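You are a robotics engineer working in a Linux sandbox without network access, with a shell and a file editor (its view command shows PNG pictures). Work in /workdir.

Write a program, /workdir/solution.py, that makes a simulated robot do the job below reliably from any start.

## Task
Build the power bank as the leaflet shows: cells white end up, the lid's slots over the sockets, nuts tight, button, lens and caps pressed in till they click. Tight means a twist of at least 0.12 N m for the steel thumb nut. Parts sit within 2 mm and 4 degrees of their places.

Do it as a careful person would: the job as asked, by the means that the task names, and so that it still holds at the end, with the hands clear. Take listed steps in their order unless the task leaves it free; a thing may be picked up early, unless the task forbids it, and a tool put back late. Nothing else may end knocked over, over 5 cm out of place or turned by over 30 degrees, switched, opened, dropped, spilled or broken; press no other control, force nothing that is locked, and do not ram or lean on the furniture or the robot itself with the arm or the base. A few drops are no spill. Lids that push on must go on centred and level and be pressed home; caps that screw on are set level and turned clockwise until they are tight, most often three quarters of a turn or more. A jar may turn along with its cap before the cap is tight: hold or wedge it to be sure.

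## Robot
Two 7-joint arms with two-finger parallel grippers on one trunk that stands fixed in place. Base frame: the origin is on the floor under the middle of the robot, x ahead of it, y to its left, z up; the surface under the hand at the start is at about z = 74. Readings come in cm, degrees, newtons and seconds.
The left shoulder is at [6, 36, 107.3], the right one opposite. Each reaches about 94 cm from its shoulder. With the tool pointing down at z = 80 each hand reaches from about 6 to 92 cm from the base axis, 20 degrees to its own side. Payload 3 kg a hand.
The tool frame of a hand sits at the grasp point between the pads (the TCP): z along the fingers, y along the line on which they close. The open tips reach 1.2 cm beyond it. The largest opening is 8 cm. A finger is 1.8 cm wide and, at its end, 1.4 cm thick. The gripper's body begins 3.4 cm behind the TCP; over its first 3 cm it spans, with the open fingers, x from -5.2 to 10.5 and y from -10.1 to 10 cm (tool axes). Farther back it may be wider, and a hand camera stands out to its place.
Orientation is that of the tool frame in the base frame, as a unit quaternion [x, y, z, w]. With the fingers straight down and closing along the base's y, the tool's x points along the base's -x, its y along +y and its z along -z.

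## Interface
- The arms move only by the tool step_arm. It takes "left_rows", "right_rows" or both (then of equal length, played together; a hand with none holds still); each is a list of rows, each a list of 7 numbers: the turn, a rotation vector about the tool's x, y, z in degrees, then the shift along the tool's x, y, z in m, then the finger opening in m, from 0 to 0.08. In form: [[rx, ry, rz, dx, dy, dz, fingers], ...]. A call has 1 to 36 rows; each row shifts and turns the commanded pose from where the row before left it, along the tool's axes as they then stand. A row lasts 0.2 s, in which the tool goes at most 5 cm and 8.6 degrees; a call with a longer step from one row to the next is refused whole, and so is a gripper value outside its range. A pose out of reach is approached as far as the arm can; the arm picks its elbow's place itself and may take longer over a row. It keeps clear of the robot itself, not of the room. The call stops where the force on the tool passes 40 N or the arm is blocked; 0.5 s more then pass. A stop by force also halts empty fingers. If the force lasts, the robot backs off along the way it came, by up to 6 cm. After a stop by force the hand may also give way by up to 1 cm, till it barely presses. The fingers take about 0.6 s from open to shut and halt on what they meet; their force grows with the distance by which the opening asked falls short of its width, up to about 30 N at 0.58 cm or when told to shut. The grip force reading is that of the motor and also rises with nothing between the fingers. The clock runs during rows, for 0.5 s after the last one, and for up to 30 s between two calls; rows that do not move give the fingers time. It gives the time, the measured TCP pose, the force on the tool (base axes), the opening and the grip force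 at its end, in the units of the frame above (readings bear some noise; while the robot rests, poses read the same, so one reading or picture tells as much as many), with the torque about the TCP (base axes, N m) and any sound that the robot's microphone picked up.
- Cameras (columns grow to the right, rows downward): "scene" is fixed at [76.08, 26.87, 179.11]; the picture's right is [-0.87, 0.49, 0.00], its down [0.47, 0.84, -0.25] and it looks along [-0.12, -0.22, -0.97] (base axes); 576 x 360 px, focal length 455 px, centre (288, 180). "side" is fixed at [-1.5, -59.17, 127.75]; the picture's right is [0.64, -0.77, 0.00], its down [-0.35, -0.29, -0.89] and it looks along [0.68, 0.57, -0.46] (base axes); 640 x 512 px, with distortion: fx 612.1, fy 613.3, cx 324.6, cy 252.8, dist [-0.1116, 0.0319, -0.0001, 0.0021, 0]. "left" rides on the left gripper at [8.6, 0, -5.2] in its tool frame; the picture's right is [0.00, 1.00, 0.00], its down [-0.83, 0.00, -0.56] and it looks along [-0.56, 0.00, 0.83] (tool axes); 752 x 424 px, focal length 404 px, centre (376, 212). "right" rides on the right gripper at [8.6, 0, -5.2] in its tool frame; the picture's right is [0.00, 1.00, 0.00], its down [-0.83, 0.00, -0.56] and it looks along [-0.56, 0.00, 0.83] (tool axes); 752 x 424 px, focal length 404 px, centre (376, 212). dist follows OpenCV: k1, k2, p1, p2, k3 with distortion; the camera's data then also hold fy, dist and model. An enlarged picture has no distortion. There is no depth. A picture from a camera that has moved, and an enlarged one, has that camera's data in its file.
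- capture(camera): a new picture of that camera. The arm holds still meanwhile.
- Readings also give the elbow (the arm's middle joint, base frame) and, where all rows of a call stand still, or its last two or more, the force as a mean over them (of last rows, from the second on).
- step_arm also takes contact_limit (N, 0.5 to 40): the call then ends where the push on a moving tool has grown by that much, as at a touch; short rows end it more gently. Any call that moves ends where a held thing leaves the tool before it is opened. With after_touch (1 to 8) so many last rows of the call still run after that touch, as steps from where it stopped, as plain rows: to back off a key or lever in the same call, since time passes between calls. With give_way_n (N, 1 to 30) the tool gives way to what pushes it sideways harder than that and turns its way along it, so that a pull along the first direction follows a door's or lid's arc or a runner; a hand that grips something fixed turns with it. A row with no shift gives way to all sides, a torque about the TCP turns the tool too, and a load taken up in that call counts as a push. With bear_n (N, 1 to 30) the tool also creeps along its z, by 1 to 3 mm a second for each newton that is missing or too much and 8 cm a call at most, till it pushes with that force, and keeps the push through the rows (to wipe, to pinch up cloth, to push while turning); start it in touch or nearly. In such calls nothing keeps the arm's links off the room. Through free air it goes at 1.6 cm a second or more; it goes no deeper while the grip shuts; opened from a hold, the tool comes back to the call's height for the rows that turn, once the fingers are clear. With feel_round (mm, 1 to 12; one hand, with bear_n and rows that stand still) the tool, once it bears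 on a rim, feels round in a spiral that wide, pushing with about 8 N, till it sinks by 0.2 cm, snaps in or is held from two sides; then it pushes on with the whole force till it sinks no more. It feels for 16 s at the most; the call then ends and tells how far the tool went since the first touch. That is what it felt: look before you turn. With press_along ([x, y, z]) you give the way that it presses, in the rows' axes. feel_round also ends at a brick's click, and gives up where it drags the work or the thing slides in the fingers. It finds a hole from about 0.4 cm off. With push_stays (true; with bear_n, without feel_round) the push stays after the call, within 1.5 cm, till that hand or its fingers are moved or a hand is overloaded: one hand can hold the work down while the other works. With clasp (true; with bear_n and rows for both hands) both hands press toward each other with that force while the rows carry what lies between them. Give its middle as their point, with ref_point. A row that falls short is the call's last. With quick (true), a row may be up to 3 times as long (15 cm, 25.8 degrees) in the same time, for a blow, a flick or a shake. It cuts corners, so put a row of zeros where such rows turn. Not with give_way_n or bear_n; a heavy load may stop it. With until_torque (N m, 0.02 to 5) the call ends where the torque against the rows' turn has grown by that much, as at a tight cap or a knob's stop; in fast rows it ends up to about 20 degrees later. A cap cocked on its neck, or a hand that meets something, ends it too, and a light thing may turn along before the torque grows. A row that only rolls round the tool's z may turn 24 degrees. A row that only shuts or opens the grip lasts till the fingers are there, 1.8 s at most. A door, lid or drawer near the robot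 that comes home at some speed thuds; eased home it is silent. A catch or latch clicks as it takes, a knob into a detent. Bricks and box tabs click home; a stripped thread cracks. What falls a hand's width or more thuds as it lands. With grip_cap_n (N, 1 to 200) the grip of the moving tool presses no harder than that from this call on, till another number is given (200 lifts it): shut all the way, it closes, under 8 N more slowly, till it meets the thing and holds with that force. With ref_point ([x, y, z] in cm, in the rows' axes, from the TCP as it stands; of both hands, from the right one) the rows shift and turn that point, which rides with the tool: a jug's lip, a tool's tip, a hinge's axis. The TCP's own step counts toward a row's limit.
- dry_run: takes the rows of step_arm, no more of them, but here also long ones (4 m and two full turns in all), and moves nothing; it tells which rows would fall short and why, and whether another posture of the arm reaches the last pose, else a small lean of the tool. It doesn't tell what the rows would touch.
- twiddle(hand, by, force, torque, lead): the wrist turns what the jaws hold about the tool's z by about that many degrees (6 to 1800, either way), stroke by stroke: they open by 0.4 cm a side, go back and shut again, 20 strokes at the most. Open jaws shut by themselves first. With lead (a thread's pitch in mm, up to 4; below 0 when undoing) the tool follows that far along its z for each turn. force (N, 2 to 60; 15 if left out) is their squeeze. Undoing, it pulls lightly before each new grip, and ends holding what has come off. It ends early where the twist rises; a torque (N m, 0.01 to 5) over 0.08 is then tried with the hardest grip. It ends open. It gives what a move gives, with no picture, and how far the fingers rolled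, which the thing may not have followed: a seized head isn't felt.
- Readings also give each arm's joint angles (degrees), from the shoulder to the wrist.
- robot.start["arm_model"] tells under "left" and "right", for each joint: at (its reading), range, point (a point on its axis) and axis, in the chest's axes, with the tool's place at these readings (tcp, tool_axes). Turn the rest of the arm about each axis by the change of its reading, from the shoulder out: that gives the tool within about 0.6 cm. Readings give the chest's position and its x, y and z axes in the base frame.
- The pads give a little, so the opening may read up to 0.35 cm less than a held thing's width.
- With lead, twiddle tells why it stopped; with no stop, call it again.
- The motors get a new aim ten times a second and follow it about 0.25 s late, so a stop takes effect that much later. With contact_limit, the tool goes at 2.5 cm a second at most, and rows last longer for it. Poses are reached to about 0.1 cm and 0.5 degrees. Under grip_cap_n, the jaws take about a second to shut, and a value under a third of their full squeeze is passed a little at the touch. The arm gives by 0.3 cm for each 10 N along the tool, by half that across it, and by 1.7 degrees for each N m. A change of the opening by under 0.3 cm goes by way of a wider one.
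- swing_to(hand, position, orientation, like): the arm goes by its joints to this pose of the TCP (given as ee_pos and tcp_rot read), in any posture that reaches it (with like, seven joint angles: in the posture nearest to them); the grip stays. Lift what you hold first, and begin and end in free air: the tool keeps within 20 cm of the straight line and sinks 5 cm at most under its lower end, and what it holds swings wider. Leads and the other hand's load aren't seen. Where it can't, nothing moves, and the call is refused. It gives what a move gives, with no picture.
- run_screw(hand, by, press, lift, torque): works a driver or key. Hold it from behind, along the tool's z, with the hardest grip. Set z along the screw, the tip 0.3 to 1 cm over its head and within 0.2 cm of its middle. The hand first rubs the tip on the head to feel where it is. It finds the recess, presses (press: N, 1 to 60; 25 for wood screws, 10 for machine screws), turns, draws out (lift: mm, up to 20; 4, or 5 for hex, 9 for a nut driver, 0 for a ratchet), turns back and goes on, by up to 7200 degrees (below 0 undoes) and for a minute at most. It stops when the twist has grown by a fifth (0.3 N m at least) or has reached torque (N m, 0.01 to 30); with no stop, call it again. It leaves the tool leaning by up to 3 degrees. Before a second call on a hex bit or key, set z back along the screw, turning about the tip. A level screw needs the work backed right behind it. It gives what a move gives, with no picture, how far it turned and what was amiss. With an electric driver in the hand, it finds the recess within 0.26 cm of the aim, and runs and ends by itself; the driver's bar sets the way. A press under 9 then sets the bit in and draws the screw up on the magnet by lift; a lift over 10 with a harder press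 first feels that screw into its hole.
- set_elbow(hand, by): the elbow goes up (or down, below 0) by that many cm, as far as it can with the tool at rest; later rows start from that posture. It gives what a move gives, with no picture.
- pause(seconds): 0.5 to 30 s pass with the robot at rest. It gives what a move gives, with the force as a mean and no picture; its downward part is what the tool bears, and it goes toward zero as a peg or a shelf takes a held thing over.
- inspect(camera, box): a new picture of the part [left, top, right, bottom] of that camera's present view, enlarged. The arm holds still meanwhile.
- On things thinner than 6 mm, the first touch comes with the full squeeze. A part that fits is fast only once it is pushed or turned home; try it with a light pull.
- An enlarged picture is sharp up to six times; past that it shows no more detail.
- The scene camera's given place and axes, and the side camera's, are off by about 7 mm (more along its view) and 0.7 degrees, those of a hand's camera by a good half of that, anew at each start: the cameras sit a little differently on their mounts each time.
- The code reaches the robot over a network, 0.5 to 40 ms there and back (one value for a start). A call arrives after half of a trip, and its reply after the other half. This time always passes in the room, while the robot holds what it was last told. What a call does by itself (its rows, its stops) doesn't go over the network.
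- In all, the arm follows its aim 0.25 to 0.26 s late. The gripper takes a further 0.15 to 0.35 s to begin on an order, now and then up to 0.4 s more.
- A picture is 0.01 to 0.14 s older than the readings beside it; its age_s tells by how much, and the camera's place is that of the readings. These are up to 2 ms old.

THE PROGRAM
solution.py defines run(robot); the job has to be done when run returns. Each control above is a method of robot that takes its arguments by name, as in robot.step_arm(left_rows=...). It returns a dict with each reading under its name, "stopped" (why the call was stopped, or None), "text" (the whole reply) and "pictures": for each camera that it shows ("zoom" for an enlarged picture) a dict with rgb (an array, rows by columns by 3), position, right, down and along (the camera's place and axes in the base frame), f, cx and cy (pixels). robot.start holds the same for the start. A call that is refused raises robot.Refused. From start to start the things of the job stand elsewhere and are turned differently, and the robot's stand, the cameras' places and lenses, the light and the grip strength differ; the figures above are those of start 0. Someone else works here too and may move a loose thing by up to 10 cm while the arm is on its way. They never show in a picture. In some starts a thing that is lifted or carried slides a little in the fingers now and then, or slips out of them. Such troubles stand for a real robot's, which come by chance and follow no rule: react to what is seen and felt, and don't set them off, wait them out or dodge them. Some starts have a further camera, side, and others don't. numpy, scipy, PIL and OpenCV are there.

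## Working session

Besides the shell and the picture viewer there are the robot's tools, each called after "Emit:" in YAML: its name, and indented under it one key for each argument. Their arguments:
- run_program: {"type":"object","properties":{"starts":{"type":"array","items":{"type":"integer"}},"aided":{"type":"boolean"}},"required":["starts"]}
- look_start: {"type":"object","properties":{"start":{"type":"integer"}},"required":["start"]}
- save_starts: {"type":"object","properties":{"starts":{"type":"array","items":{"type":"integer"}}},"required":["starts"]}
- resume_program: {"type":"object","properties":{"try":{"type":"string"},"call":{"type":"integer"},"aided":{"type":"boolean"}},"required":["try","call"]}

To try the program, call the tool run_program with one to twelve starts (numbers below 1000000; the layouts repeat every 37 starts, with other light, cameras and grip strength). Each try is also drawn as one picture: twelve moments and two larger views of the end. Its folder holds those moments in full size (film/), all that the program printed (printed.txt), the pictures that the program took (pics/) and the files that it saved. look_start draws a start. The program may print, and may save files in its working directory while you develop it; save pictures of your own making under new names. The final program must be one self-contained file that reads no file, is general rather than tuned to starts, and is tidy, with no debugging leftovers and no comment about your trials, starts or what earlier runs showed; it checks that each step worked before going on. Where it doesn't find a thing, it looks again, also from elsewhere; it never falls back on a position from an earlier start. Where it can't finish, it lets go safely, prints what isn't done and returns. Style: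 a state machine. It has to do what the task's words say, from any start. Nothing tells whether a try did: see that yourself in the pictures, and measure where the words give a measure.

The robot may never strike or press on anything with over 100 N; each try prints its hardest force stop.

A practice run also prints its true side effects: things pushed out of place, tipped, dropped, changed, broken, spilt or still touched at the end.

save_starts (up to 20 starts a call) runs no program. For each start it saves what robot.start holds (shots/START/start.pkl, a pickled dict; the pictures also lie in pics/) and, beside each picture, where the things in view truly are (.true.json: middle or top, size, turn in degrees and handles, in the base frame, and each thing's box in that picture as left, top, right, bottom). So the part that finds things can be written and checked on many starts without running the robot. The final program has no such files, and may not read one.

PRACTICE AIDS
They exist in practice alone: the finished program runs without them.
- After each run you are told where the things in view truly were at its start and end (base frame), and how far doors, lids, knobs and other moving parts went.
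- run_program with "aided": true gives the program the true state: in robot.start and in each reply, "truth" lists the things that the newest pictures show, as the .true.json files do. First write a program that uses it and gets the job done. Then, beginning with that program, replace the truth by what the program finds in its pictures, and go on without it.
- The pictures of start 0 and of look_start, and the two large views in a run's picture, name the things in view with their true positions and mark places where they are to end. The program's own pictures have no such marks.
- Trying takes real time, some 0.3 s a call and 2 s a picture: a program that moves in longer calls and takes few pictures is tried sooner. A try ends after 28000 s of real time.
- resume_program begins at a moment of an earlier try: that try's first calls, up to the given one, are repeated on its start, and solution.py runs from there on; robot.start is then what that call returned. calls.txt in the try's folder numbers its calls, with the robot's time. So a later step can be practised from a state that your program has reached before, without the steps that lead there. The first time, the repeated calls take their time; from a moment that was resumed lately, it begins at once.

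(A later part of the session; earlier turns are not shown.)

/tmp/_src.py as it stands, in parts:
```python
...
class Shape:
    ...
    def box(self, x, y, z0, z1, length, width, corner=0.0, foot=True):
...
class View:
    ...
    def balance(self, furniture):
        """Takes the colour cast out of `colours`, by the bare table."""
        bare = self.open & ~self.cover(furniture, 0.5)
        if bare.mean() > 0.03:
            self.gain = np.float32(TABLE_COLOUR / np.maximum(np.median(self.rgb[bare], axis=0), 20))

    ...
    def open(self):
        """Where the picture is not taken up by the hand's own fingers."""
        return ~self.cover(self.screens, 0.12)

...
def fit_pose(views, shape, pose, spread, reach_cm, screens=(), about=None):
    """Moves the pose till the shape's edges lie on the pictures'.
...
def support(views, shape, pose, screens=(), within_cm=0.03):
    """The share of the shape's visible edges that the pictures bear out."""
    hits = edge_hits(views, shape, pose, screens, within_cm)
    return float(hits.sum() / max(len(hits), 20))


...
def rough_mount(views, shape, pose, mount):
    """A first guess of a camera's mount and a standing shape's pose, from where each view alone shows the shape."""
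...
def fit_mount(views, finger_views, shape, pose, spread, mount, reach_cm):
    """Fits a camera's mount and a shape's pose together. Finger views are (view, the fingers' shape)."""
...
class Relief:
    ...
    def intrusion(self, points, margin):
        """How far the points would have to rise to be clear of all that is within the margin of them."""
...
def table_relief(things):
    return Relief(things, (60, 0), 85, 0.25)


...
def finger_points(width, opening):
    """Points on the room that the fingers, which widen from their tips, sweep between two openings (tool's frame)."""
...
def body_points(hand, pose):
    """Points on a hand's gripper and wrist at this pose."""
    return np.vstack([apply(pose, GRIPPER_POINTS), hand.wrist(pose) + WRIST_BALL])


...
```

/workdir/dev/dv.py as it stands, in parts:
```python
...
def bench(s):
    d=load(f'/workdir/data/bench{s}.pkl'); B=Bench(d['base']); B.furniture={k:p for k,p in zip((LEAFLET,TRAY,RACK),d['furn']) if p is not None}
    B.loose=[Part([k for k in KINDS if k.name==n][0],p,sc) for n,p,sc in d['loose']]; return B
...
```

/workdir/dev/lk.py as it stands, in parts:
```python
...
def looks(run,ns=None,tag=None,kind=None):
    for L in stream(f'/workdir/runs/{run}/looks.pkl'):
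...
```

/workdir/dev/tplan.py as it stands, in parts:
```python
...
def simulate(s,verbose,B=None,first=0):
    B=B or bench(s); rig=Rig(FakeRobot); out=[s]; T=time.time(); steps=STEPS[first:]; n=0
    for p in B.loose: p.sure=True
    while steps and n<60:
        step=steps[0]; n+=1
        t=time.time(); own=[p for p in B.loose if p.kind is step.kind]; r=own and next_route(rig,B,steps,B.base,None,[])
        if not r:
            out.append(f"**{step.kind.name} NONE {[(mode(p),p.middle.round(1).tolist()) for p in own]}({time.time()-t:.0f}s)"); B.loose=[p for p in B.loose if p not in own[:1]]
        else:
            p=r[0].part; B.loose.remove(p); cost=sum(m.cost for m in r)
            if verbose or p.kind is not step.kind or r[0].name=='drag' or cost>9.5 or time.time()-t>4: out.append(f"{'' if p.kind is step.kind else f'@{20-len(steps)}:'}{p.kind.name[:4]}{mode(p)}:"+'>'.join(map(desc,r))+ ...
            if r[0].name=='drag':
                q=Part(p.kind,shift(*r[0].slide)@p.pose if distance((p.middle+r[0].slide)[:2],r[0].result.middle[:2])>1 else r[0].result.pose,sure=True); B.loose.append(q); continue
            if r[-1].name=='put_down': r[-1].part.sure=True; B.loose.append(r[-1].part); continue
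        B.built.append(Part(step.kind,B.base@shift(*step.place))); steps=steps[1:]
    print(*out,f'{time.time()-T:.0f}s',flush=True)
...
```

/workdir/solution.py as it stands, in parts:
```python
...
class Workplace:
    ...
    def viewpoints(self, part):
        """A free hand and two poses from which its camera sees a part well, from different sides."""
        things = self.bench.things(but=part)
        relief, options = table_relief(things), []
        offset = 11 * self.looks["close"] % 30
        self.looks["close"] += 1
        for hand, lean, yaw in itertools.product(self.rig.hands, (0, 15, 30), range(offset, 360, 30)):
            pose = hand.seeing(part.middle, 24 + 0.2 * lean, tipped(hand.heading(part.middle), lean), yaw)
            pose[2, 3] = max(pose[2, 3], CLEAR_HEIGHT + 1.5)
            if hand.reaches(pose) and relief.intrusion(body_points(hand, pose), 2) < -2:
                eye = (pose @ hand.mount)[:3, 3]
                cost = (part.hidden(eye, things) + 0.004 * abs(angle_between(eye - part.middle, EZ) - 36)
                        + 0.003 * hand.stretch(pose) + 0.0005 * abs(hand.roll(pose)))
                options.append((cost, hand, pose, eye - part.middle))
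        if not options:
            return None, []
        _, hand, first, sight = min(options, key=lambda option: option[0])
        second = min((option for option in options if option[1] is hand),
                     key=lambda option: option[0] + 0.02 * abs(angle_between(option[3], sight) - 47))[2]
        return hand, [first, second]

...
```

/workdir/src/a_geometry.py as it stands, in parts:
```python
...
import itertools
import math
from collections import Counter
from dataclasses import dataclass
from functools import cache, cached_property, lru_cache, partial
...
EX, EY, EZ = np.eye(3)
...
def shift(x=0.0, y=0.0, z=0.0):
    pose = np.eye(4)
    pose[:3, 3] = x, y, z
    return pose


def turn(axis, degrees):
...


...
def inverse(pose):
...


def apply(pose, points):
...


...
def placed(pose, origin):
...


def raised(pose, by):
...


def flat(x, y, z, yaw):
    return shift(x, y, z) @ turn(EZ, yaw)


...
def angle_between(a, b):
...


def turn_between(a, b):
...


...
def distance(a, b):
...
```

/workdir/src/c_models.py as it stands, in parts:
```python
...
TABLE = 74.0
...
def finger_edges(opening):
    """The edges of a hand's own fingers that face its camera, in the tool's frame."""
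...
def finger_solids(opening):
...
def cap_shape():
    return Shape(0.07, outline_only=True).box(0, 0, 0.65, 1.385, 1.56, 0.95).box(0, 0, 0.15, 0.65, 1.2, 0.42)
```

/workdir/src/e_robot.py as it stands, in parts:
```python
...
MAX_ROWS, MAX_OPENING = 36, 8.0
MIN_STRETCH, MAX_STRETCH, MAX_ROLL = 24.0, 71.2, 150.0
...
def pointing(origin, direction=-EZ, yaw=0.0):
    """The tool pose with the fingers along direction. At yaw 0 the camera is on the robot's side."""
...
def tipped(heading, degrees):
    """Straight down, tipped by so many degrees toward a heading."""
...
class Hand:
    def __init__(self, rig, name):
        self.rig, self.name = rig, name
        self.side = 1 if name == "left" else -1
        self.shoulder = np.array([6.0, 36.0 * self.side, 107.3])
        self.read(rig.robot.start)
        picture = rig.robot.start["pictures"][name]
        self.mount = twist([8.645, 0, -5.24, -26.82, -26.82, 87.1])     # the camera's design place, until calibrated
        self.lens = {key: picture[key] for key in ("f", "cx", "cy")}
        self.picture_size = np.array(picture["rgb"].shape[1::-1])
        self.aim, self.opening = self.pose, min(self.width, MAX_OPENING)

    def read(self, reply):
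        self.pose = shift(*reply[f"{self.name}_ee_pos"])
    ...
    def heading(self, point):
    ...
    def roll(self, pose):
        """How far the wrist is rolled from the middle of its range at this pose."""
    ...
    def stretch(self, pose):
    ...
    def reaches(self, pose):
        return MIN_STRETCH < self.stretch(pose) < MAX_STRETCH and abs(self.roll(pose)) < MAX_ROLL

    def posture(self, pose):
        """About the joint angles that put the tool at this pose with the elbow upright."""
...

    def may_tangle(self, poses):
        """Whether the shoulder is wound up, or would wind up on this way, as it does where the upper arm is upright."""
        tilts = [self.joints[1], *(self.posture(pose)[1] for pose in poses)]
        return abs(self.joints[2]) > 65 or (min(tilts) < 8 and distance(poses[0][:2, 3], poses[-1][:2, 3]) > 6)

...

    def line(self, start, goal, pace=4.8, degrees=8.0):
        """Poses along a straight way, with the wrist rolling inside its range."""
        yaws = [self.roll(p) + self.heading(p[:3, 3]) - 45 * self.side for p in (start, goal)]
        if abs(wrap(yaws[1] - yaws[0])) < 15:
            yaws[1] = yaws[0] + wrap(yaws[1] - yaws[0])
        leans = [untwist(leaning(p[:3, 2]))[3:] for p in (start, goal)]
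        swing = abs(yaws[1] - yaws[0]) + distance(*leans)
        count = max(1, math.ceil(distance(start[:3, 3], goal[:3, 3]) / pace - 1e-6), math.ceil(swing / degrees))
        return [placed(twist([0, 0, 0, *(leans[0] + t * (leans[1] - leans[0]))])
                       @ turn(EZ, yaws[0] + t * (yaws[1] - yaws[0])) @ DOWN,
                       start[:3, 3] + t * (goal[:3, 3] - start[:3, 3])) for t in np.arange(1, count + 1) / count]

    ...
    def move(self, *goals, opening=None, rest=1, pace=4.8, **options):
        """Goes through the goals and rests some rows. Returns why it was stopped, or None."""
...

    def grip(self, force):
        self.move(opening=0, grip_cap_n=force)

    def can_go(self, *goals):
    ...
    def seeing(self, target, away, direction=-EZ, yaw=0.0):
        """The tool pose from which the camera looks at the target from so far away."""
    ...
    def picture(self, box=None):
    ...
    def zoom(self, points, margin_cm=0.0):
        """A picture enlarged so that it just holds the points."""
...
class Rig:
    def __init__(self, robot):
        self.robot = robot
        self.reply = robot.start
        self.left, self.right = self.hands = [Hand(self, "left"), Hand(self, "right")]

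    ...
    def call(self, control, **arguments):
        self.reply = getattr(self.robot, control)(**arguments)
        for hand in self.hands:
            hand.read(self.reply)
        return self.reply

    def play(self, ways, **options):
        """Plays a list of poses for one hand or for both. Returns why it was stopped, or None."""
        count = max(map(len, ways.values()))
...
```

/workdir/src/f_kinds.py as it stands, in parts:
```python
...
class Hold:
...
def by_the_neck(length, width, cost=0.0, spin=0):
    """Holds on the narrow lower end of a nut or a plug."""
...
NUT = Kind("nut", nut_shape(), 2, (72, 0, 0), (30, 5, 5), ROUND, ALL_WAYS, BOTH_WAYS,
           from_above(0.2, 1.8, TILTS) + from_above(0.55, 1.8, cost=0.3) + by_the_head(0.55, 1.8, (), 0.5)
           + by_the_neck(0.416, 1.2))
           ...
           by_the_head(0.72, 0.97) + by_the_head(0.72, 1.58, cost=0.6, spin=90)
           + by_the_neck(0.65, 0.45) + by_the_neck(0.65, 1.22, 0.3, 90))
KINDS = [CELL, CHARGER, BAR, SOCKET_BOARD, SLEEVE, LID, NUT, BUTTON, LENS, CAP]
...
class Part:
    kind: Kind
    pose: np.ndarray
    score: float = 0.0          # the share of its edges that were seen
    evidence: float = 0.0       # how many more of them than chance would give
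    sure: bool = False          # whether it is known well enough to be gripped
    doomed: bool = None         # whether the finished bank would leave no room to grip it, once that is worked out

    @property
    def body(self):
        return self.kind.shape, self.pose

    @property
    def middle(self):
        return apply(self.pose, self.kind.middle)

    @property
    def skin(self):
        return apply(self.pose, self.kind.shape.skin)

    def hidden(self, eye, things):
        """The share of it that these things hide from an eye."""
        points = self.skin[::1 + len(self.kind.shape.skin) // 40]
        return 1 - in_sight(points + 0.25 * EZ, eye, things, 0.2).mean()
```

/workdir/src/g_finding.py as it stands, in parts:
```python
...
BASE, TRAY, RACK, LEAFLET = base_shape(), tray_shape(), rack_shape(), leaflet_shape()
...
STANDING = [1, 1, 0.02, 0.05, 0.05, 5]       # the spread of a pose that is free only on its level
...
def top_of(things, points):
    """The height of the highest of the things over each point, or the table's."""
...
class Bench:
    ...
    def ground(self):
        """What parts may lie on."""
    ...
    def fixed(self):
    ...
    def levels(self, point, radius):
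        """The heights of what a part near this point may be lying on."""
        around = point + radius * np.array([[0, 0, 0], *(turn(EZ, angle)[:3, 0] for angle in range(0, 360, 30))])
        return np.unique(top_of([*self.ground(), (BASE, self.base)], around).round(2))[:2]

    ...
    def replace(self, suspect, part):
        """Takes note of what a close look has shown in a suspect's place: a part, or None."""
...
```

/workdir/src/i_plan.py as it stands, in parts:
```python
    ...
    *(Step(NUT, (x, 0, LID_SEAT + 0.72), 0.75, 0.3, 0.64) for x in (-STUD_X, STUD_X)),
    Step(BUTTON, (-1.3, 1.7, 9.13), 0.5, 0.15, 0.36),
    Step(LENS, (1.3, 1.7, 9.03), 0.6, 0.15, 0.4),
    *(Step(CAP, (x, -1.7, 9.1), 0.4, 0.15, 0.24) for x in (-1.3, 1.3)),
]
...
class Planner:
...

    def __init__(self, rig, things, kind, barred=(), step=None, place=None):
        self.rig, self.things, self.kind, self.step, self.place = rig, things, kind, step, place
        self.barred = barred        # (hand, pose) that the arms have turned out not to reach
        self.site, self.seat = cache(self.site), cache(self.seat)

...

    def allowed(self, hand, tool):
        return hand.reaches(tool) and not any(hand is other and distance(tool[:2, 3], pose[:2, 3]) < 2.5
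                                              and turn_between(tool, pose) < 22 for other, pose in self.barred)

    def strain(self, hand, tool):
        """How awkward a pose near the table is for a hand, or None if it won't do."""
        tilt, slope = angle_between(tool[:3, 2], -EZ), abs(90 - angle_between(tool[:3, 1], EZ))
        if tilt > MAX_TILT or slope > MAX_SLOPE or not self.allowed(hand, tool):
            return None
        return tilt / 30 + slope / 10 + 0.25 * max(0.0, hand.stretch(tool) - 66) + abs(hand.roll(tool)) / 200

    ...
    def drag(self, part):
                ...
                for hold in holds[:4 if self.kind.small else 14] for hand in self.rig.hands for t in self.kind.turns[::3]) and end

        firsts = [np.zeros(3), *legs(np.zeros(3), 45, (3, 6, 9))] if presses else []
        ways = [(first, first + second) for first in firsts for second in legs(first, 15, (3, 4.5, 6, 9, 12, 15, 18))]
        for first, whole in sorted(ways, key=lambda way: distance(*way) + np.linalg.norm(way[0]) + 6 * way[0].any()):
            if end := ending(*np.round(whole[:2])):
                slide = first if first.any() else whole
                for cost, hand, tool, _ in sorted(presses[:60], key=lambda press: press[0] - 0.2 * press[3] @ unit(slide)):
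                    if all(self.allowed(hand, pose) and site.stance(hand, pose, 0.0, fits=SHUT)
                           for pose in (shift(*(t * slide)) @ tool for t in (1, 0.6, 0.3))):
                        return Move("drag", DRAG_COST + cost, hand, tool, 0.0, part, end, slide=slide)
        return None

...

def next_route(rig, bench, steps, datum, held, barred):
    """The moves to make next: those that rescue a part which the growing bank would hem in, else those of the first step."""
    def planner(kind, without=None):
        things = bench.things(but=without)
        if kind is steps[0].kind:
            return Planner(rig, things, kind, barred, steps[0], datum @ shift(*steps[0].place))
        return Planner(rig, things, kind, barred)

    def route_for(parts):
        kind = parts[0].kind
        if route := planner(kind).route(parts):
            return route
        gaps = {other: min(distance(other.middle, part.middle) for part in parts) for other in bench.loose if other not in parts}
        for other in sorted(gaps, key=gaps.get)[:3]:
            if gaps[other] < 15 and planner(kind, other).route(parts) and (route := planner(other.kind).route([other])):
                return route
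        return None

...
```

View /workdir/v/a.png

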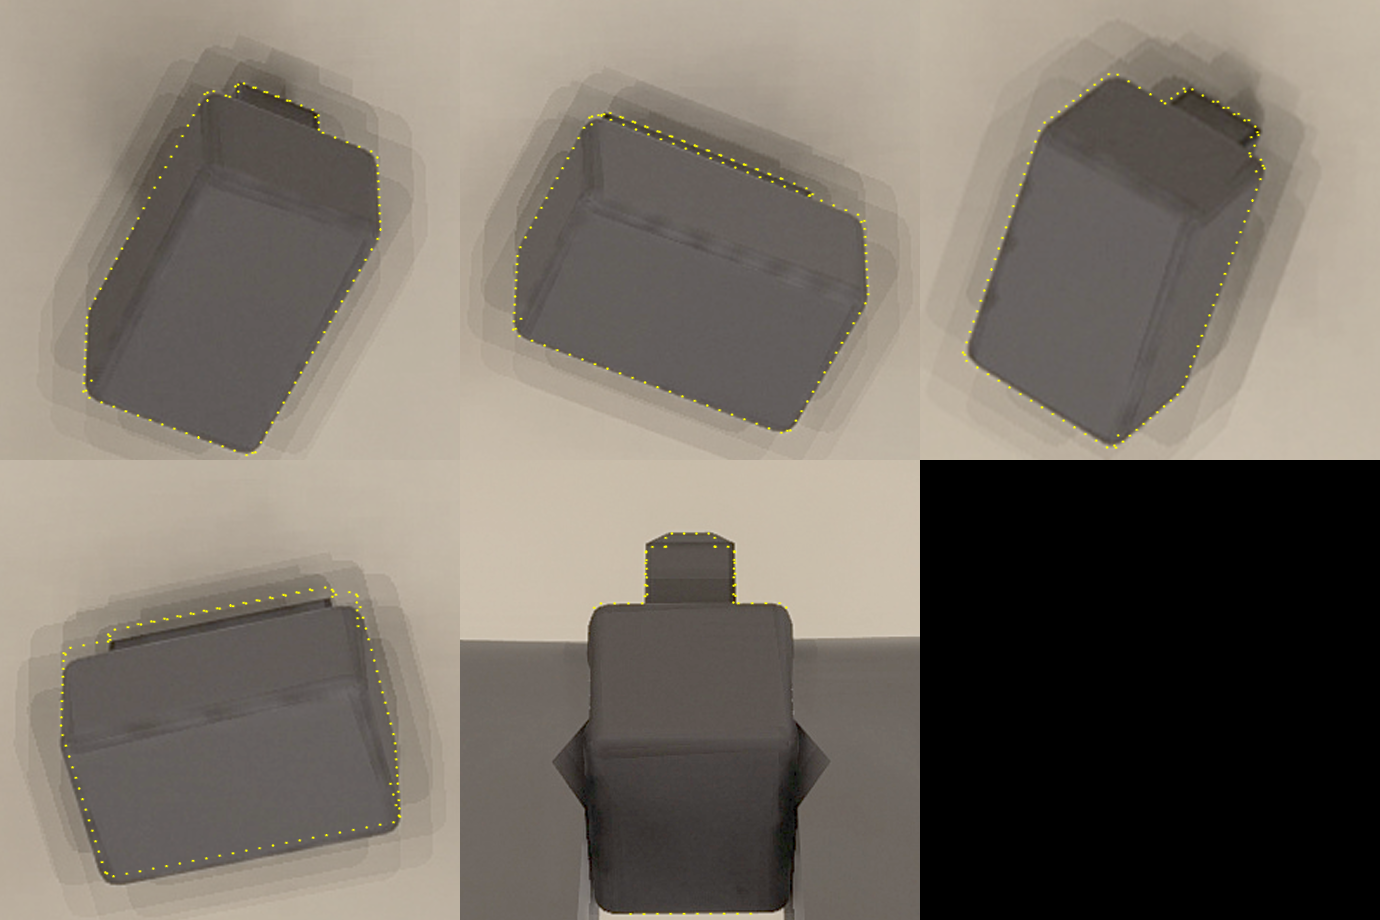

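```bash
cd /workdir; mkdir -p backup/c1505; cp src/*.py backup/c1505/; python3 - <<'E'
import re
def sub(f,a,b,n=1):
    s=open(f).read(); assert s.count(a)>=1,(f,a); open(f,'w').write(s.replace(a,b) if n==0 else s.replace(a,b,n))
sub('src/c_models.py','''    return Shape(0.07, outline_only=True).box(0, 0, 0.65, 1.385, 1.56, 0.95).box(0, 0, 0.15, 0.65, 1.2, 0.42)''',
'''    shape = Shape(0.07, outline_only=True).box(0, 0, 0.637, 1.365, 1.55, 0.957).box(0, 0, 0.165, 0.637, 1.21, 0.46)
    return shape.box(0, 0, 0, 0.165, 1.01, 0.26)''')
sub('src/f_kinds.py','''           + by_the_neck(0.65, 0.45) + by_the_neck(0.65, 1.22, 0.3, 90))''','''           + by_the_neck(0.637, 0.46) + by_the_neck(0.637, 1.22, 0.3, 90))''')
sub('src/f_kinds.py','''    doomed: bool = None ''','''    leeway: float = 0.0         # how much farther than usual it may be from that pose
    doomed: bool = None ''')
sub('src/i_plan.py','''(x, -1.7, 9.1), 0.4, 0.15, 0.24)''','''(x, -1.7, 9.1), 0.52, 0.15, 0.24)''')
sub('src/i_plan.py','''9.13), 0.5, 0.15, 0.36)''','''9.13), 0.5, 0.15, 0.24)''')
sub('src/i_plan.py','''9.03), 0.6, 0.15, 0.4)''','''9.03), 0.6, 0.15, 0.3)''')
# barred poses belong to the hand
sub('src/e_robot.py','''        self.aim, self.opening = self.pose, min(self.width, MAX_OPENING)
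''','''        self.aim, self.opening = self.pose, min(self.width, MAX_OPENING)
        self.barred = []        # poses that the arm has turned out not to reach
''')
sub('src/e_robot.py','''        return MIN_STRETCH < self.stretch(pose) < MAX_STRETCH and abs(self.roll(pose)) < MAX_ROLL
''','''        return (MIN_STRETCH < self.stretch(pose) < MAX_STRETCH and abs(self.roll(pose)) < MAX_ROLL
                and not any(distance(pose[:2, 3], other[:2, 3]) < 2.5 and turn_between(pose, other) < 22 for other in self.barred))
''')
s=open('src/e_robot.py').read()
a=s.index('    def may_tangle'); b=s.index('    def line(')
s=s[:a]+'''    def past_tangle(self, poses):
        """The first pose of a way past where the upper arm is upright, for rows wind the shoulder up there; or None."""
        upright = [k for k, pose in enumerate(poses) if self.posture(pose)[1] < 8]
        if abs(self.joints[2]) > 65 or (upright and distance(poses[0][:2, 3], poses[-1][:2, 3]) > 6):
            return poses[min(max(upright, default=0) + 1, len(poses) - 1)]
        return None

    def swing(self, goal):
        """Goes to the goal by the joints, into a plain posture, if it can. Returns why it was stopped, or None."""
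        try:
            reply = self.rig.call("swing_to", hand=self.name, position=goal[:3, 3].tolist(), like=self.posture(goal),
                                  orientation=Rotation.from_matrix(goal[:3, :3]).as_quat().tolist())
        except self.rig.robot.Refused:
            return None
        self.aim = self.pose if reply["stopped"] else goal
        return reply["stopped"]

'''+s[b:]
s=s.replace('''    def grip(self, force):
        self.move(opening=0, grip_cap_n=force)
''','''    def bear(self, force, *goals, **options):
        """Goes through the goals, or stands, while it presses straight down."""
        return self.move(*goals, bear_n=force, press_along=(-self.aim[2, :3]).tolist(), **options)

    def grip(self, force):
        self.move(opening=0, grip_cap_n=force)
''')
s=s.replace('''        self.reply = robot.start
''','''        self.clicks = self.drops = 0        # how often something was heard to snap in, and felt to leave the fingers
''')
s=s.replace('''        self.reply = getattr(self.robot, control)(**arguments)
        for hand in self.hands:
            hand.read(self.reply)
        return self.reply
''','''        reply = getattr(self.robot, control)(**arguments)
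        for hand in self.hands:
            hand.read(reply)
        self.clicks += bool(re.search("heard:.*(snap|click)", reply["text"]))
        self.drops += "left the tool" in reply["text"]
        return reply
''')
open('src/e_robot.py','w').write(s)
sub('src/a_geometry.py','import math\n','import math\nimport re\n')
sub('src/a_geometry.py','''def flat(x''','''def at_least(pose, height):
    return raised(pose, max(0.0, height - pose[2, 3]))


def flat(x''')
s=open('src/i_plan.py').read()
s=s.replace('kind, barred=(), step=None','kind, step=None').replace('''        self.barred = barred        # (hand, pose) that the arms have turned out not to reach
''','')
a=s.index('    def allowed('); b=s.index('    def strain(')
s=s[:a]+s[b:]
s=s.replace('self.allowed(hand, tool)','hand.reaches(tool)').replace('self.allowed(hand, pose)','hand.reaches(pose)')
s=s.replace('held, barred):','held):').replace('kind, barred, steps[0]','kind, steps[0]').replace('kind, barred)','kind)')
s=s.replace('''for other in bench.loose if other not in parts}''','''
                for other in bench.loose if other not in parts and other.kind.parks}''').replace('for part in parts) \n','for part in parts)\n')
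assert 'barred' not in s
open('src/i_plan.py','w').write(s)
sub('src/g_finding.py','''top_of([*self.ground(), (BASE, self.base)], around)''','''top_of([thing for thing in self.fixed() if thing[0] is not LEAFLET], around)''')
sub('dev/tplan.py','B.base,None,[])','B.base,None)')
E
cat > src/j_looking.py <<'E'
# ----------------------------------------------------------------------------------------------
# Moving about over the table, and looking at it
# ----------------------------------------------------------------------------------------------

SURVEY_STOPS = [(47, 19, -29), (65, 17, -29), (83, 17, -28)]     # x, and y for the left and the right camera
SURVEY_SHIFTS = [(0, 0), (-4, 7), (5, -9), (-4, -6), (3, 12)]
CALIBRATION_VIEWS = [(175, 80, 27, 5), (90, 56, 27, 0), (0, 56, 28, 11), (0, 35, 32, 0), (-45, 56, 27, 0)]
CLEAR_HEIGHT, SWING_SAG = TABLE + 12.5, 5.0
SLIDES = [(0, 0, 0), *((0, dz, 0) for dz in (0.4, -0.4, 0.8, 1.2)), (0.4, 0, 0), (-0.4, 0, 0),
          *((0, dz, sign * pitch) for pitch in (8, 17, 28, 42) for dz in (0, 0.5) for sign in (1, -1))]


class Setback(Exception):
    """Something didn't go as planned."""


class OutOfReach(Setback):
    """An arm has turned out not to reach a pose, which is barred from now on."""


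class Workplace:
    def __init__(self, robot):
        self.rig = Rig(robot)
        self.bench = None
        self.held = None
        self.headroom = 0.0         # grows when a hand meets something on its way
        self.looks = Counter()      # how often each sort of look was taken, so that the next is from elsewhere

    def crossing_height(self, hand, goal):
        """The height at which a hand, and what it holds, can cross over to the goal."""
        relief = table_relief(self.bench.things() if self.bench else [])
        own = finger_points(0.0, MAX_OPENING)[::5]
        if self.held and self.held.hand is hand:
            own = np.vstack([own, apply(inverse(self.held.hold.grip), self.held.kind.shape.skin)])
        start, end = (placed(pose, (*pose[:2, 3], 0)) for pose in (hand.aim, goal))
        clouds = (np.vstack([body_points(hand, raised(pose, CLEAR_HEIGHT)) - CLEAR_HEIGHT * EZ, apply(pose, own)])
                  for pose in [start, *hand.line(start, end, pace=3, degrees=15)])
        return self.headroom + max(max(2 + relief.intrusion(cloud, 2), CLEAR_HEIGHT - cloud[:, 2].min()) for cloud in clouds)

    def travel(self, hand, goal, *beyond, opening=None):
        """Takes a hand up, across and down to the goal, if it reaches that and the poses beyond."""
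        pace = 3 if self.held and self.held.hand is hand else 4.8
        height, stopped = self.crossing_height(hand, goal), None
        start, end = (at_least(pose, height + SWING_SAG) for pose in (hand.aim, goal))
        if (via := hand.past_tangle([start, *hand.line(start, end)])) is not None:
            stopped = (start[2, 3] > hand.aim[2, 3] and hand.move(start, pace=pace, rest=0)) or hand.swing(via)
        way = [at_least(hand.aim, height), at_least(goal, height), goal]
        if not stopped and not hand.can_go(*way, *beyond):
            last = [goal, *beyond][-1]
            trouble = OutOfReach if hand.reaches(last) else Setback
            hand.barred.append(last)
            raise trouble(f"the {hand.name} hand doesn't get to {last[:3, 3].round()}")
        if stopped := stopped or hand.move(*way, rest=2, pace=pace, opening=opening):
            self.headroom = min(self.headroom + 3 * ("force" in stopped), 9)
            raise Setback(f"the {hand.name} hand was stopped on its way: {stopped}")

    def park(self, hand):
        home = pointing((42, 40 * hand.side, 108))
        if distance(hand.aim[:3, 3], home[:3, 3]) > 1:
            self.travel(hand, home)

    def photograph_table(self):
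        """Pictures of the whole table from above, as (hand, wide view, its four quarters enlarged)."""
        dx, dy = SURVEY_SHIFTS[self.looks["survey"] % len(SURVEY_SHIFTS)]
        self.looks["survey"] += 1
        pictures = []
        for x, *ys in SURVEY_STOPS:
            ways = {}
            for hand, y in zip(self.rig.hands, ys):
                hand.opening = MAX_OPENING
                goal = hand.seeing((x + dx, y + dy, TABLE), 46, tipped(0, 34.3), 180)
                ways[hand] = hand.way(at_least(hand.aim, 110), goal) + [goal] * 2
            self.rig.play(ways)
            for hand in self.rig.hands:
                size = hand.picture_size
                corners = [size * (a, b) for a in (0, 0.44) for b in (0, 0.44)]
                pictures.append((hand, hand.picture(), [hand.picture(np.r_[c, c + 0.56 * size]) for c in corners]))
        return pictures

    def calibrate_camera(self, hand, base):
        """Finds a camera's true mount from views of the base. Returns the base's pose, or None if they don't agree."""
        def viewpoint(azimuth, elevation, away, aside):
            yaw = -hand.side * azimuth
            direction = tipped(yaw if elevation < 56 else yaw + 180, abs(56 - elevation))
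            return hand.seeing(apply(base, (0, 0, 3)) + aside * hand.side * EY, away, direction, yaw)

        self.park(self.rig.other(hand))
        views, swerve = [], 20 * (self.looks[hand] % 3)
        self.looks[hand] += 1
        for azimuth, *rest in CALIBRATION_VIEWS:
            for more in (0, 15, -15, 30, -30):
                if hand.reaches(pose := viewpoint(azimuth - swerve * np.sign(azimuth) + more, *rest)):
                    with suppress(OutOfReach):
                        self.travel(hand, pose, opening=4)
                        views.append(hand.zoom(apply(base, BASE.skin), 1.0))
                        break
        if len(views) < 4:
            return None
        fingers = [(hand.picture(np.tile(hand.picture_size, 2) * (0.266, 0.533, 0.734, 1)), finger_edges(hand.width))]
        base, mount = rough_mount(views, BASE, base, hand.mount)
        base, mount = fit_mount(views, fingers, BASE, base, STANDING, mount, 0.2)
        if support(views, BASE, base) < 0.5:
            return None
        hand.mount = mount
        return base

    def viewpoints(self, part):
        """A free hand and two poses from which its camera sees a part well, from different sides."""
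        things = self.bench.things(but=part)
        relief, options = table_relief(things), []
        offset = 11 * self.looks["close"] % 30
        self.looks["close"] += 1
        for hand, lean, yaw in itertools.product(self.rig.hands, (0, 15, 30), range(offset, 360, 30)):
            pose = at_least(hand.seeing(part.middle, 24 + 0.2 * lean, tipped(hand.heading(part.middle), lean), yaw), CLEAR_HEIGHT + 1.5)
            if hand.reaches(pose) and relief.intrusion(body_points(hand, pose), 2) < -2:
                eye = (pose @ hand.mount)[:3, 3]
                cost = (part.hidden(eye, things) + 0.004 * abs(angle_between(eye - part.middle, EZ) - 36)
                        + 0.004 * abs(hand.stretch(pose) - 52) + 0.0005 * abs(hand.roll(pose))
                        + 0.001 * distance(pose[:3, 3], hand.aim[:3, 3]))
                options.append((cost, hand, pose, eye - part.middle))
        if not options:
            return None, []
        _, hand, first, sight = min(options, key=lambda option: option[0])
        second = min((option for option in options if option[1] is hand),
                     key=lambda option: option[0] + 0.02 * abs(angle_between(option[3], sight) - 47))[2]
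        return hand, [first, second]

    def close_views(self, part):
        hand, poses = self.viewpoints(part)
        views = []
        for pose in poses:
            self.park(self.rig.other(hand))
            self.travel(hand, pose, opening=MAX_OPENING)
            views.append(hand.zoom(part.skin, 1.2 + part.leeway))
            views[-1].balance(self.bench.things())
        return views

    def still_held(self):
        """Whether the held part is in the fingers, as far as they can tell."""
        return not self.rig.drops and self.held.hand.width > 0.5 * self.held.hold.width - 0.15

    def fits_in_hand(self, *helpers):
        """Fits the held part where it is thought to be, then as it may have slid. Yields (support, pose)."""
        hand, part = self.held.hand, self.held.part
        if not self.still_held():
            raise Setback(f"the {part.kind.name} has left the {hand.name} hand")
        views = [camera.zoom(part.skin, 0.9) for camera in (hand, *helpers)]
        screens, pads = [(finger_solids(hand.width), hand.pose)], hand.pose @ shift(0, 0, 0.6)
        guesses = [(pads @ shift(dx, 0, dz) @ turn(EY, pitch), [0.15, 0.04, 0.2, 2, 5, 2], 0.25) for dx, dz, pitch in SLIDES]
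        for moved, spread, reach in [(pads, [0.03, 0.03, 0.03, 0.7, 0.7, 0.7], 0.06), *guesses]:
            pose = fit_pose(views, part.kind.shape, moved @ inverse(pads) @ part.pose, spread, reach, screens, about=moved)
            yield support(views, part.kind.shape, pose, screens, 0.04), pose

    def has_slid(self):
        """Whether the hand's own camera shows the held part elsewhere than it is thought to be."""
        fits = self.fits_in_hand()
        as_thought, _ = next(fits)
        return as_thought < 0.4 or (as_thought < 0.78 and any(score > as_thought + 0.2 for score, _ in fits))

    def measure_hold(self, helper):
        """Measures with both hands' cameras how the held part sits in the fingers. Returns whether it could."""
        held, best = self.held, (0.45, None)
        for fit in itertools.islice(self.fits_in_hand(helper), 1, None):
            best = max(best, fit, key=lambda pair: pair[0])
            if best[0] > 0.85:
                break
        if best[1] is not None:
            grip = inverse(best[1]) @ held.hand.pose
            coaxial = np.linalg.norm(grip[:2, 3]) < 0.2 and angle_between(grip[:3, 2], -EZ) < 5
            held.hold = Hold(grip, held.hold.width, held.hold.cost, held.hold.seats and (coaxial or held.kind is not NUT))
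        return best[1] is not None
E
sed -i 's/^from dataclasses import dataclass/from contextlib import suppress\nfrom dataclasses import dataclass/' src/a_geometry.py; grep -n "twiddle" runs/038_start226/log.txt | cut -c1-420; grep -n " twid" runs/038_start226/log.txt | cut -c1-420; dev/lg 038_start226 505 560 | cut -c1-220
```

```text
583:   #515 762s twid R0 68.99,8.78,11.27 err[ 0.01  0.03 -0.18] F[0.2 0.2 0.1] w2.69 q52,62,-29,60,27,65,111 {'by': 700, 'force': 30, 'torque': 0.2, 'lead': 0.8} fingers rolled: 700.0 | strokes: 5
587:   #519 826s twid R0 68.99,8.82,11.40 err[-0.01  0.02 -0.1 ] F[0.  0.1 0. ] w2.78 q43,57,-13,63,13,61,106 {'by': 1500, 'force': 30, 'torque': 0.2, 'lead': 0.8} fingers rolled: 890.0 | strokes: 6
591:   #523 884s twid R0 69.05,8.80,11.28 err[ 0.05  0.   -0.04] F[-0.2  0.1 -0. ] w2.78 q26,58,16,62,-16,62,-52 {'by': 1500, 'force': 30, 'torque': 0.2, 'lead': 0.8} fingers rolled: 595.0 | strokes: 6 | stopped: the twist at the wrist rose to the torque asked for
624:   #548 968s twid L0 69.00,1.15,11.26 err[ 0.04 -0.08 -0.14] F[ 0.1  0.  -0.2] w2.77 q163,-79,-103,79,-76,79,-176 {'by': 700, 'force': 30, 'torque': 0.2, 'lead': 0.8} fingers rolled: 700.0 | strokes: 5
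627:   #551 1031s twid L0 68.97,1.13,11.26 err[-0.03 -0.07 -0.24] F[-0.2  0.1 -0. ] w2.77 q162,-80,-102,80,-78,79,-187 {'by': 1500, 'force': 30, 'torque': 0.2, 'lead': 0.8} fingers rolled: 910.0 | strokes: 6
630:   #554 1090s twid L0 68.96,1.20,11.15 err[-0.04  0.   -0.12] F[-0.1 -0.  -0. ] w2.77 q163,-79,-104,79,-77,79,-81 {'by': 1500, 'force': 30, 'torque': 0.2, 'lead': 0.8} fingers rolled: 569.0 | strokes: 6 | stopped: the twist at the wrist rose to the torque asked for
 #505 708s step R3 43.73,-14.33,2.82 err[-0.01 0.01 -0.08] F[0.4 -0.9 -0.2] w1.72 q112,67,-69,140,90,59,-98 
 #506 711s step R6 43.62,-14.37,10.07 err[-0.12 -0.03 -0.13] F[-0.3 -0.2 -0.2] w1.72 q118,64,-81,143,80,64,-95 
 look#507 hand nut score 0.74 moved [0.03 0.14 -0.08 0.96 0.37 0.01]
== #507 711s cpu61 plan nut(14)
 route ('+z', ([69. , 8.8 , 84.27])) seatRt1y75o3.20^0.00c0.8
== #508 711s cpu61 seat nut(14)
 #509 716s step R17 68.94,8.70,13.22 err[-0.03 -0. 0.09] F[0.2 -0.3 -0.2] w1.72 q69,78,-70,59,68,80,-61 
 look#510 hand nut score 0.72 moved [0. 0.01 -0. -0.01 0.01 -0. ]
 #511 717s step R5 68.95,8.70,12.16 err[-0.01 0. 0.08] F[-0.1 -0.2 -0.1] w1.72 q69,78,-70,59,68,79,-61 cl4.0 
 #512 718s step R2 68.91,8.63,12.00 err[-0.05 -0.07 -0.08] F[0.1 0.3 -0.3] w1.72 q69,79,-72,59,70,80,-62 cl4.0 
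 #513 719s step R2 68.94,8.72,12.09 err[-0.02 0.02 0.01] F[0. 0. -0.5] w1.72 q69,79,-72,59,70,80,-61 cl4.0 
 #514 721s step R10 68.98,8.75,11.45 err[0.02 0.05 0.62] F[1.7 -0.3 -0.1] w1.73 q69,80,-71,59,70,79,-61 cl4.0 @row 8: TOUCH
== #514 721s cpu61 tighten nut(14)
 #515 762s twid R0 68.99,8.78,11.27 err[0.01 0.03 -0.18] F[0.2 0.2 0.1] w2.69 q52,62,-29,60,27,65,111 {'by': 700, 'force': 30, 'torque': 0.2, 'lead': 0.8} fingers rolled: 700.0 | strokes: 5
 look#516 place nut score 0.89 moved [0.02 0.01 -0.12 0.03 0.04 0. ]
 #517 763s step R4 69.03,8.86,11.49 err[0.03 0.06 -0.01] F[-0. 0.1 0. ] w2.69 q52,61,-28,61,28,64,110 cl4.0 
 #518 764s step R2 68.97,8.81,11.51 err[-0.03 0.01 0.01] F[-0.2 0.6 0. ] w2.69 q52,61,-28,61,28,64,110 cl4.0 
 #519 826s twid R0 68.99,8.82,11.40 err[-0.01 0.02 -0.1 ] F[0. 0.1 0. ] w2.78 q43,57,-13,63,13,61,106 {'by': 1500, 'force': 30, 'torque': 0.2, 'lead': 0.8} fingers rolled: 890.0 | strokes: 6
 look#520 place nut score 0.95 moved [-0.01 0. 0. -0.05 0.03 -0. ]
 #521 827s step R3 69.00,8.81,11.27 err[-0. 0.01 -0.05] F[-0.2 -0.2 -0.3] w2.78 q44,58,-14,62,13,61,106 cl4.0 
 #522 828s step R2 69.00,8.81,11.28 err[-0. 0.01 -0.04] F[-0.1 -0.6 0. ] w2.78 q44,58,-14,62,13,61,106 cl4.0 
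 #523 884s twid R0 69.05,8.80,11.28 err[0.05 0. -0.04] F[-0.2 0.1 -0. ] w2.78 q26,58,16,62,-16,62,-52 {'by': 1500, 'force': 30, 'torque': 0.2, 'lead': 0.8} fingers rolled: 595.0 | strokes: 6 | stopped: the twis
 #524 886s step R6 69.04,8.81,15.28 err[-0.01 0.01 0. ] F[-0.1 0.5 0.3] w2.78 q26,55,17,62,-16,65,-53 
== #524 886s cpu61 check nut(14)
 look#525 place nut score 0.94 moved [0.06 -0.01 -0.05 -0.01 0.03 0. ]
== #525 886s cpu61 choose nut(15)
== #525 886s cpu61 examine nut(15)
 #526 890s step R15 57.80,-9.64,19.39 err[-0.07 -0.03 -0.03] F[-0.2 -0.2 -0.1] w8.0 q-9,14,31,138,-25,0,-100 
 #528 893s step R16 47.78,-10.80,14.24 err[-0.01 0.04 0.02] F[0.1 -0.1 -0.6] w8.0 q6,11,28,156,15,-17,-38 
 look#529 examine nut score 0.84 moved [-0.02 0.03 0.01 -0.03 0.03 0. ]
== #529 893s cpu64 choose nut(15)
== #529 893s cpu64 plan nut(15)
 route ('+z', ([59.8 , 0.89, 74.66])) pickLt0y0o3.20^0.00c0.4 > seatLt0y-75o3.20^0.00c0.0
 #530 900s step R15 41.98,-39.97,33.89 err[-0.02 0.03 -0.11] F[-0.2 -0.6 0.2] w8.0 q-132,50,134,148,-35,75,24 
== #531 900s cpu64 pick nut(15)
 #532 907s step L14 59.79,1.03,10.21 err[-0.01 0.14 0.01] F[0.5 -0.1 -0.4] w3.17 q161,-58,-119,102,-60,59,66 
 look#533 hover nut score 1.00 moved [0. -0.01 -0.01 -0.01 -0.01 0.09]
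 #534 908s step L3 59.79,1.04,10.21 err[-0.01 0.15 0.01] F[-0.2 -0.2 -0.1] w3.17 q161,-58,-119,102,-60,59,66 
 #535 909s step L2 59.83,0.91,10.20 err[0.03 0.02 0. ] F[-0.2 -0.1 -0.1] w3.17 q161,-58,-119,102,-60,59,66 
 #536 913s step L17 59.89,0.82,1.88 err[0.09 -0.07 -0.02] F[0.3 0.4 -0.1] w3.17 q162,-70,-120,98,-72,58,70 cl4.0 
 #537 914s step L5 59.94,0.83,1.35 err[0.14 -0.06 -0.05] F[0.3 -0.3 0.2] w3.17 q163,-70,-121,98,-72,58,70 cl4.0 
 #538 915s step L2 59.77,0.92,1.37 err[-0.03 0.03 -0.03] F[0.3 -0.1 -0.4] w3.17 q163,-70,-121,98,-72,58,70 cl4.0 
 #539 917s step L1 59.77,0.92,1.36 err[-0.03 0.03 -0.04] F[-0. 0.1 -0. ] w1.74 q163,-70,-121,98,-72,58,70 {'grip_cap_n': 15.0} 
 #540 918s step L3 59.82,0.89,2.89 err[0.02 0. -0.01] F[-0.1 -1. 0.8] w1.74 q162,-69,-120,99,-71,59,70 
 #541 920s step L6 59.86,0.96,10.25 err[0.06 0.07 0.05] F[-0. -0.1 -0.1] w1.74 q158,-63,-113,102,-66,64,68 
 look#542 hand nut score 0.85 moved [0.02 0.02 -0. 0.22 -0.19 0.02]
== #542 920s cpu64 plan nut(15)
 route ('+z', ([69. , 1.2 , 84.27])) seatLt0y-75o3.20^0.00c0.0
== #543 920s cpu64 seat nut(15)
 #544 924s step L15 68.88,1.28,13.01 err[-0.1 0.04 -0.02] F[0.1 -0.1 -0.2] w1.74 q164,-73,-108,80,-70,76,-17 
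 look#545 hand nut score 0.78 moved [-0.01 0.05 0.03 0.22 0.06 0. ]
 #546 925s step L5 68.98,1.20,11.98 err[-0.01 0. 0.03] F[-0.1 -0.1 -0. ] w1.74 q164,-74,-108,80,-70,75,-17 cl4.0 
 #547 927s step L10 68.96,1.23,11.40 err[-0.03 0.03 0.7 ] F[-0.3 0.2 -0.8] w1.72 q164,-74,-109,80,-70,75,-17 cl4.0 @row 5: TOUCH
== #547 927s cpu64 tighten nut(15)
 #548 968s twid L0 69.00,1.15,11.26 err[0.04 -0.08 -0.14] F[0.1 0. -0.2] w2.77 q163,-79,-103,79,-76,79,-176 {'by': 700, 'force': 30, 'torque': 0.2, 'lead': 0.8} fingers rolled: 700.0 | strokes: 5
 look#549 place nut score 0.95 moved [-0.04 -0.03 -0.12 0.11 0.13 0. ]
 #550 969s step L4 68.99,1.15,11.49 err[-0.01 -0.05 -0.01] F[0.2 0.1 0.2] w2.77 q163,-79,-103,79,-76,79,-176 cl4.0 
 #551 1031s twid L0 68.97,1.13,11.26 err[-0.03 -0.07 -0.24] F[-0.2 0.1 -0. ] w2.77 q162,-80,-102,80,-78,79,-187 {'by': 1500, 'force': 30, 'torque': 0.2, 'lead': 0.8} fingers rolled: 910.0 | strokes: 6
 look#552 place nut score 0.92 moved [-0.06 -0.05 -0.06 0.18 0.08 0. ]
 #553 1032s step L3 69.02,1.22,11.30 err[0.02 0.02 0.03] F[0. -0.1 0.2] w2.77 q163,-80,-103,79,-77,80,-187 cl4.0 
 #554 1090s twid L0 68.96,1.20,11.15 err[-0.04 0. -0.12] F[-0.1 -0. -0. ] w2.77 q163,-79,-104,79,-77,79,-81 {'by': 1500, 'force': 30, 'torque': 0.2, 'lead': 0.8} fingers rolled: 569.0 | strokes: 6 | stopped: th
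 #555 1092s step L6 68.99,1.12,15.14 err[0.03 -0.08 -0.01] F[-0.2 -0.2 0.1] w2.77 q163,-76,-101,79,-75,82,-81 
== #555 1092s cpu65 check nut(15)
 look#556 place nut score 0.99 moved [-0.05 -0.01 -0.04 -0.19 0.11 -0. ]
== #556 1092s cpu65 find_lid button(16)
 #557 1097s step L22 41.86,39.86,34.10 err[-0.14 -0.14 0.1 ] F[-0.2 0.3 0.1] w2.77 q65,-67,-55,145,-49,89,37 
 #558 1102s step R22 68.87,-2.51,26.31 err[-0.08 0.11 0.05] F[0.1 0.7 -0.2] w8.0 q-25,49,69,95,-55,56,-69 
 #560 1106s step R16 60.17,-1.02,24.59 err[-0.05 0.09 0.07] F[-0.5 0.1 -0.1] w8.0 q-24,30,62,114,-41,41,23 
```

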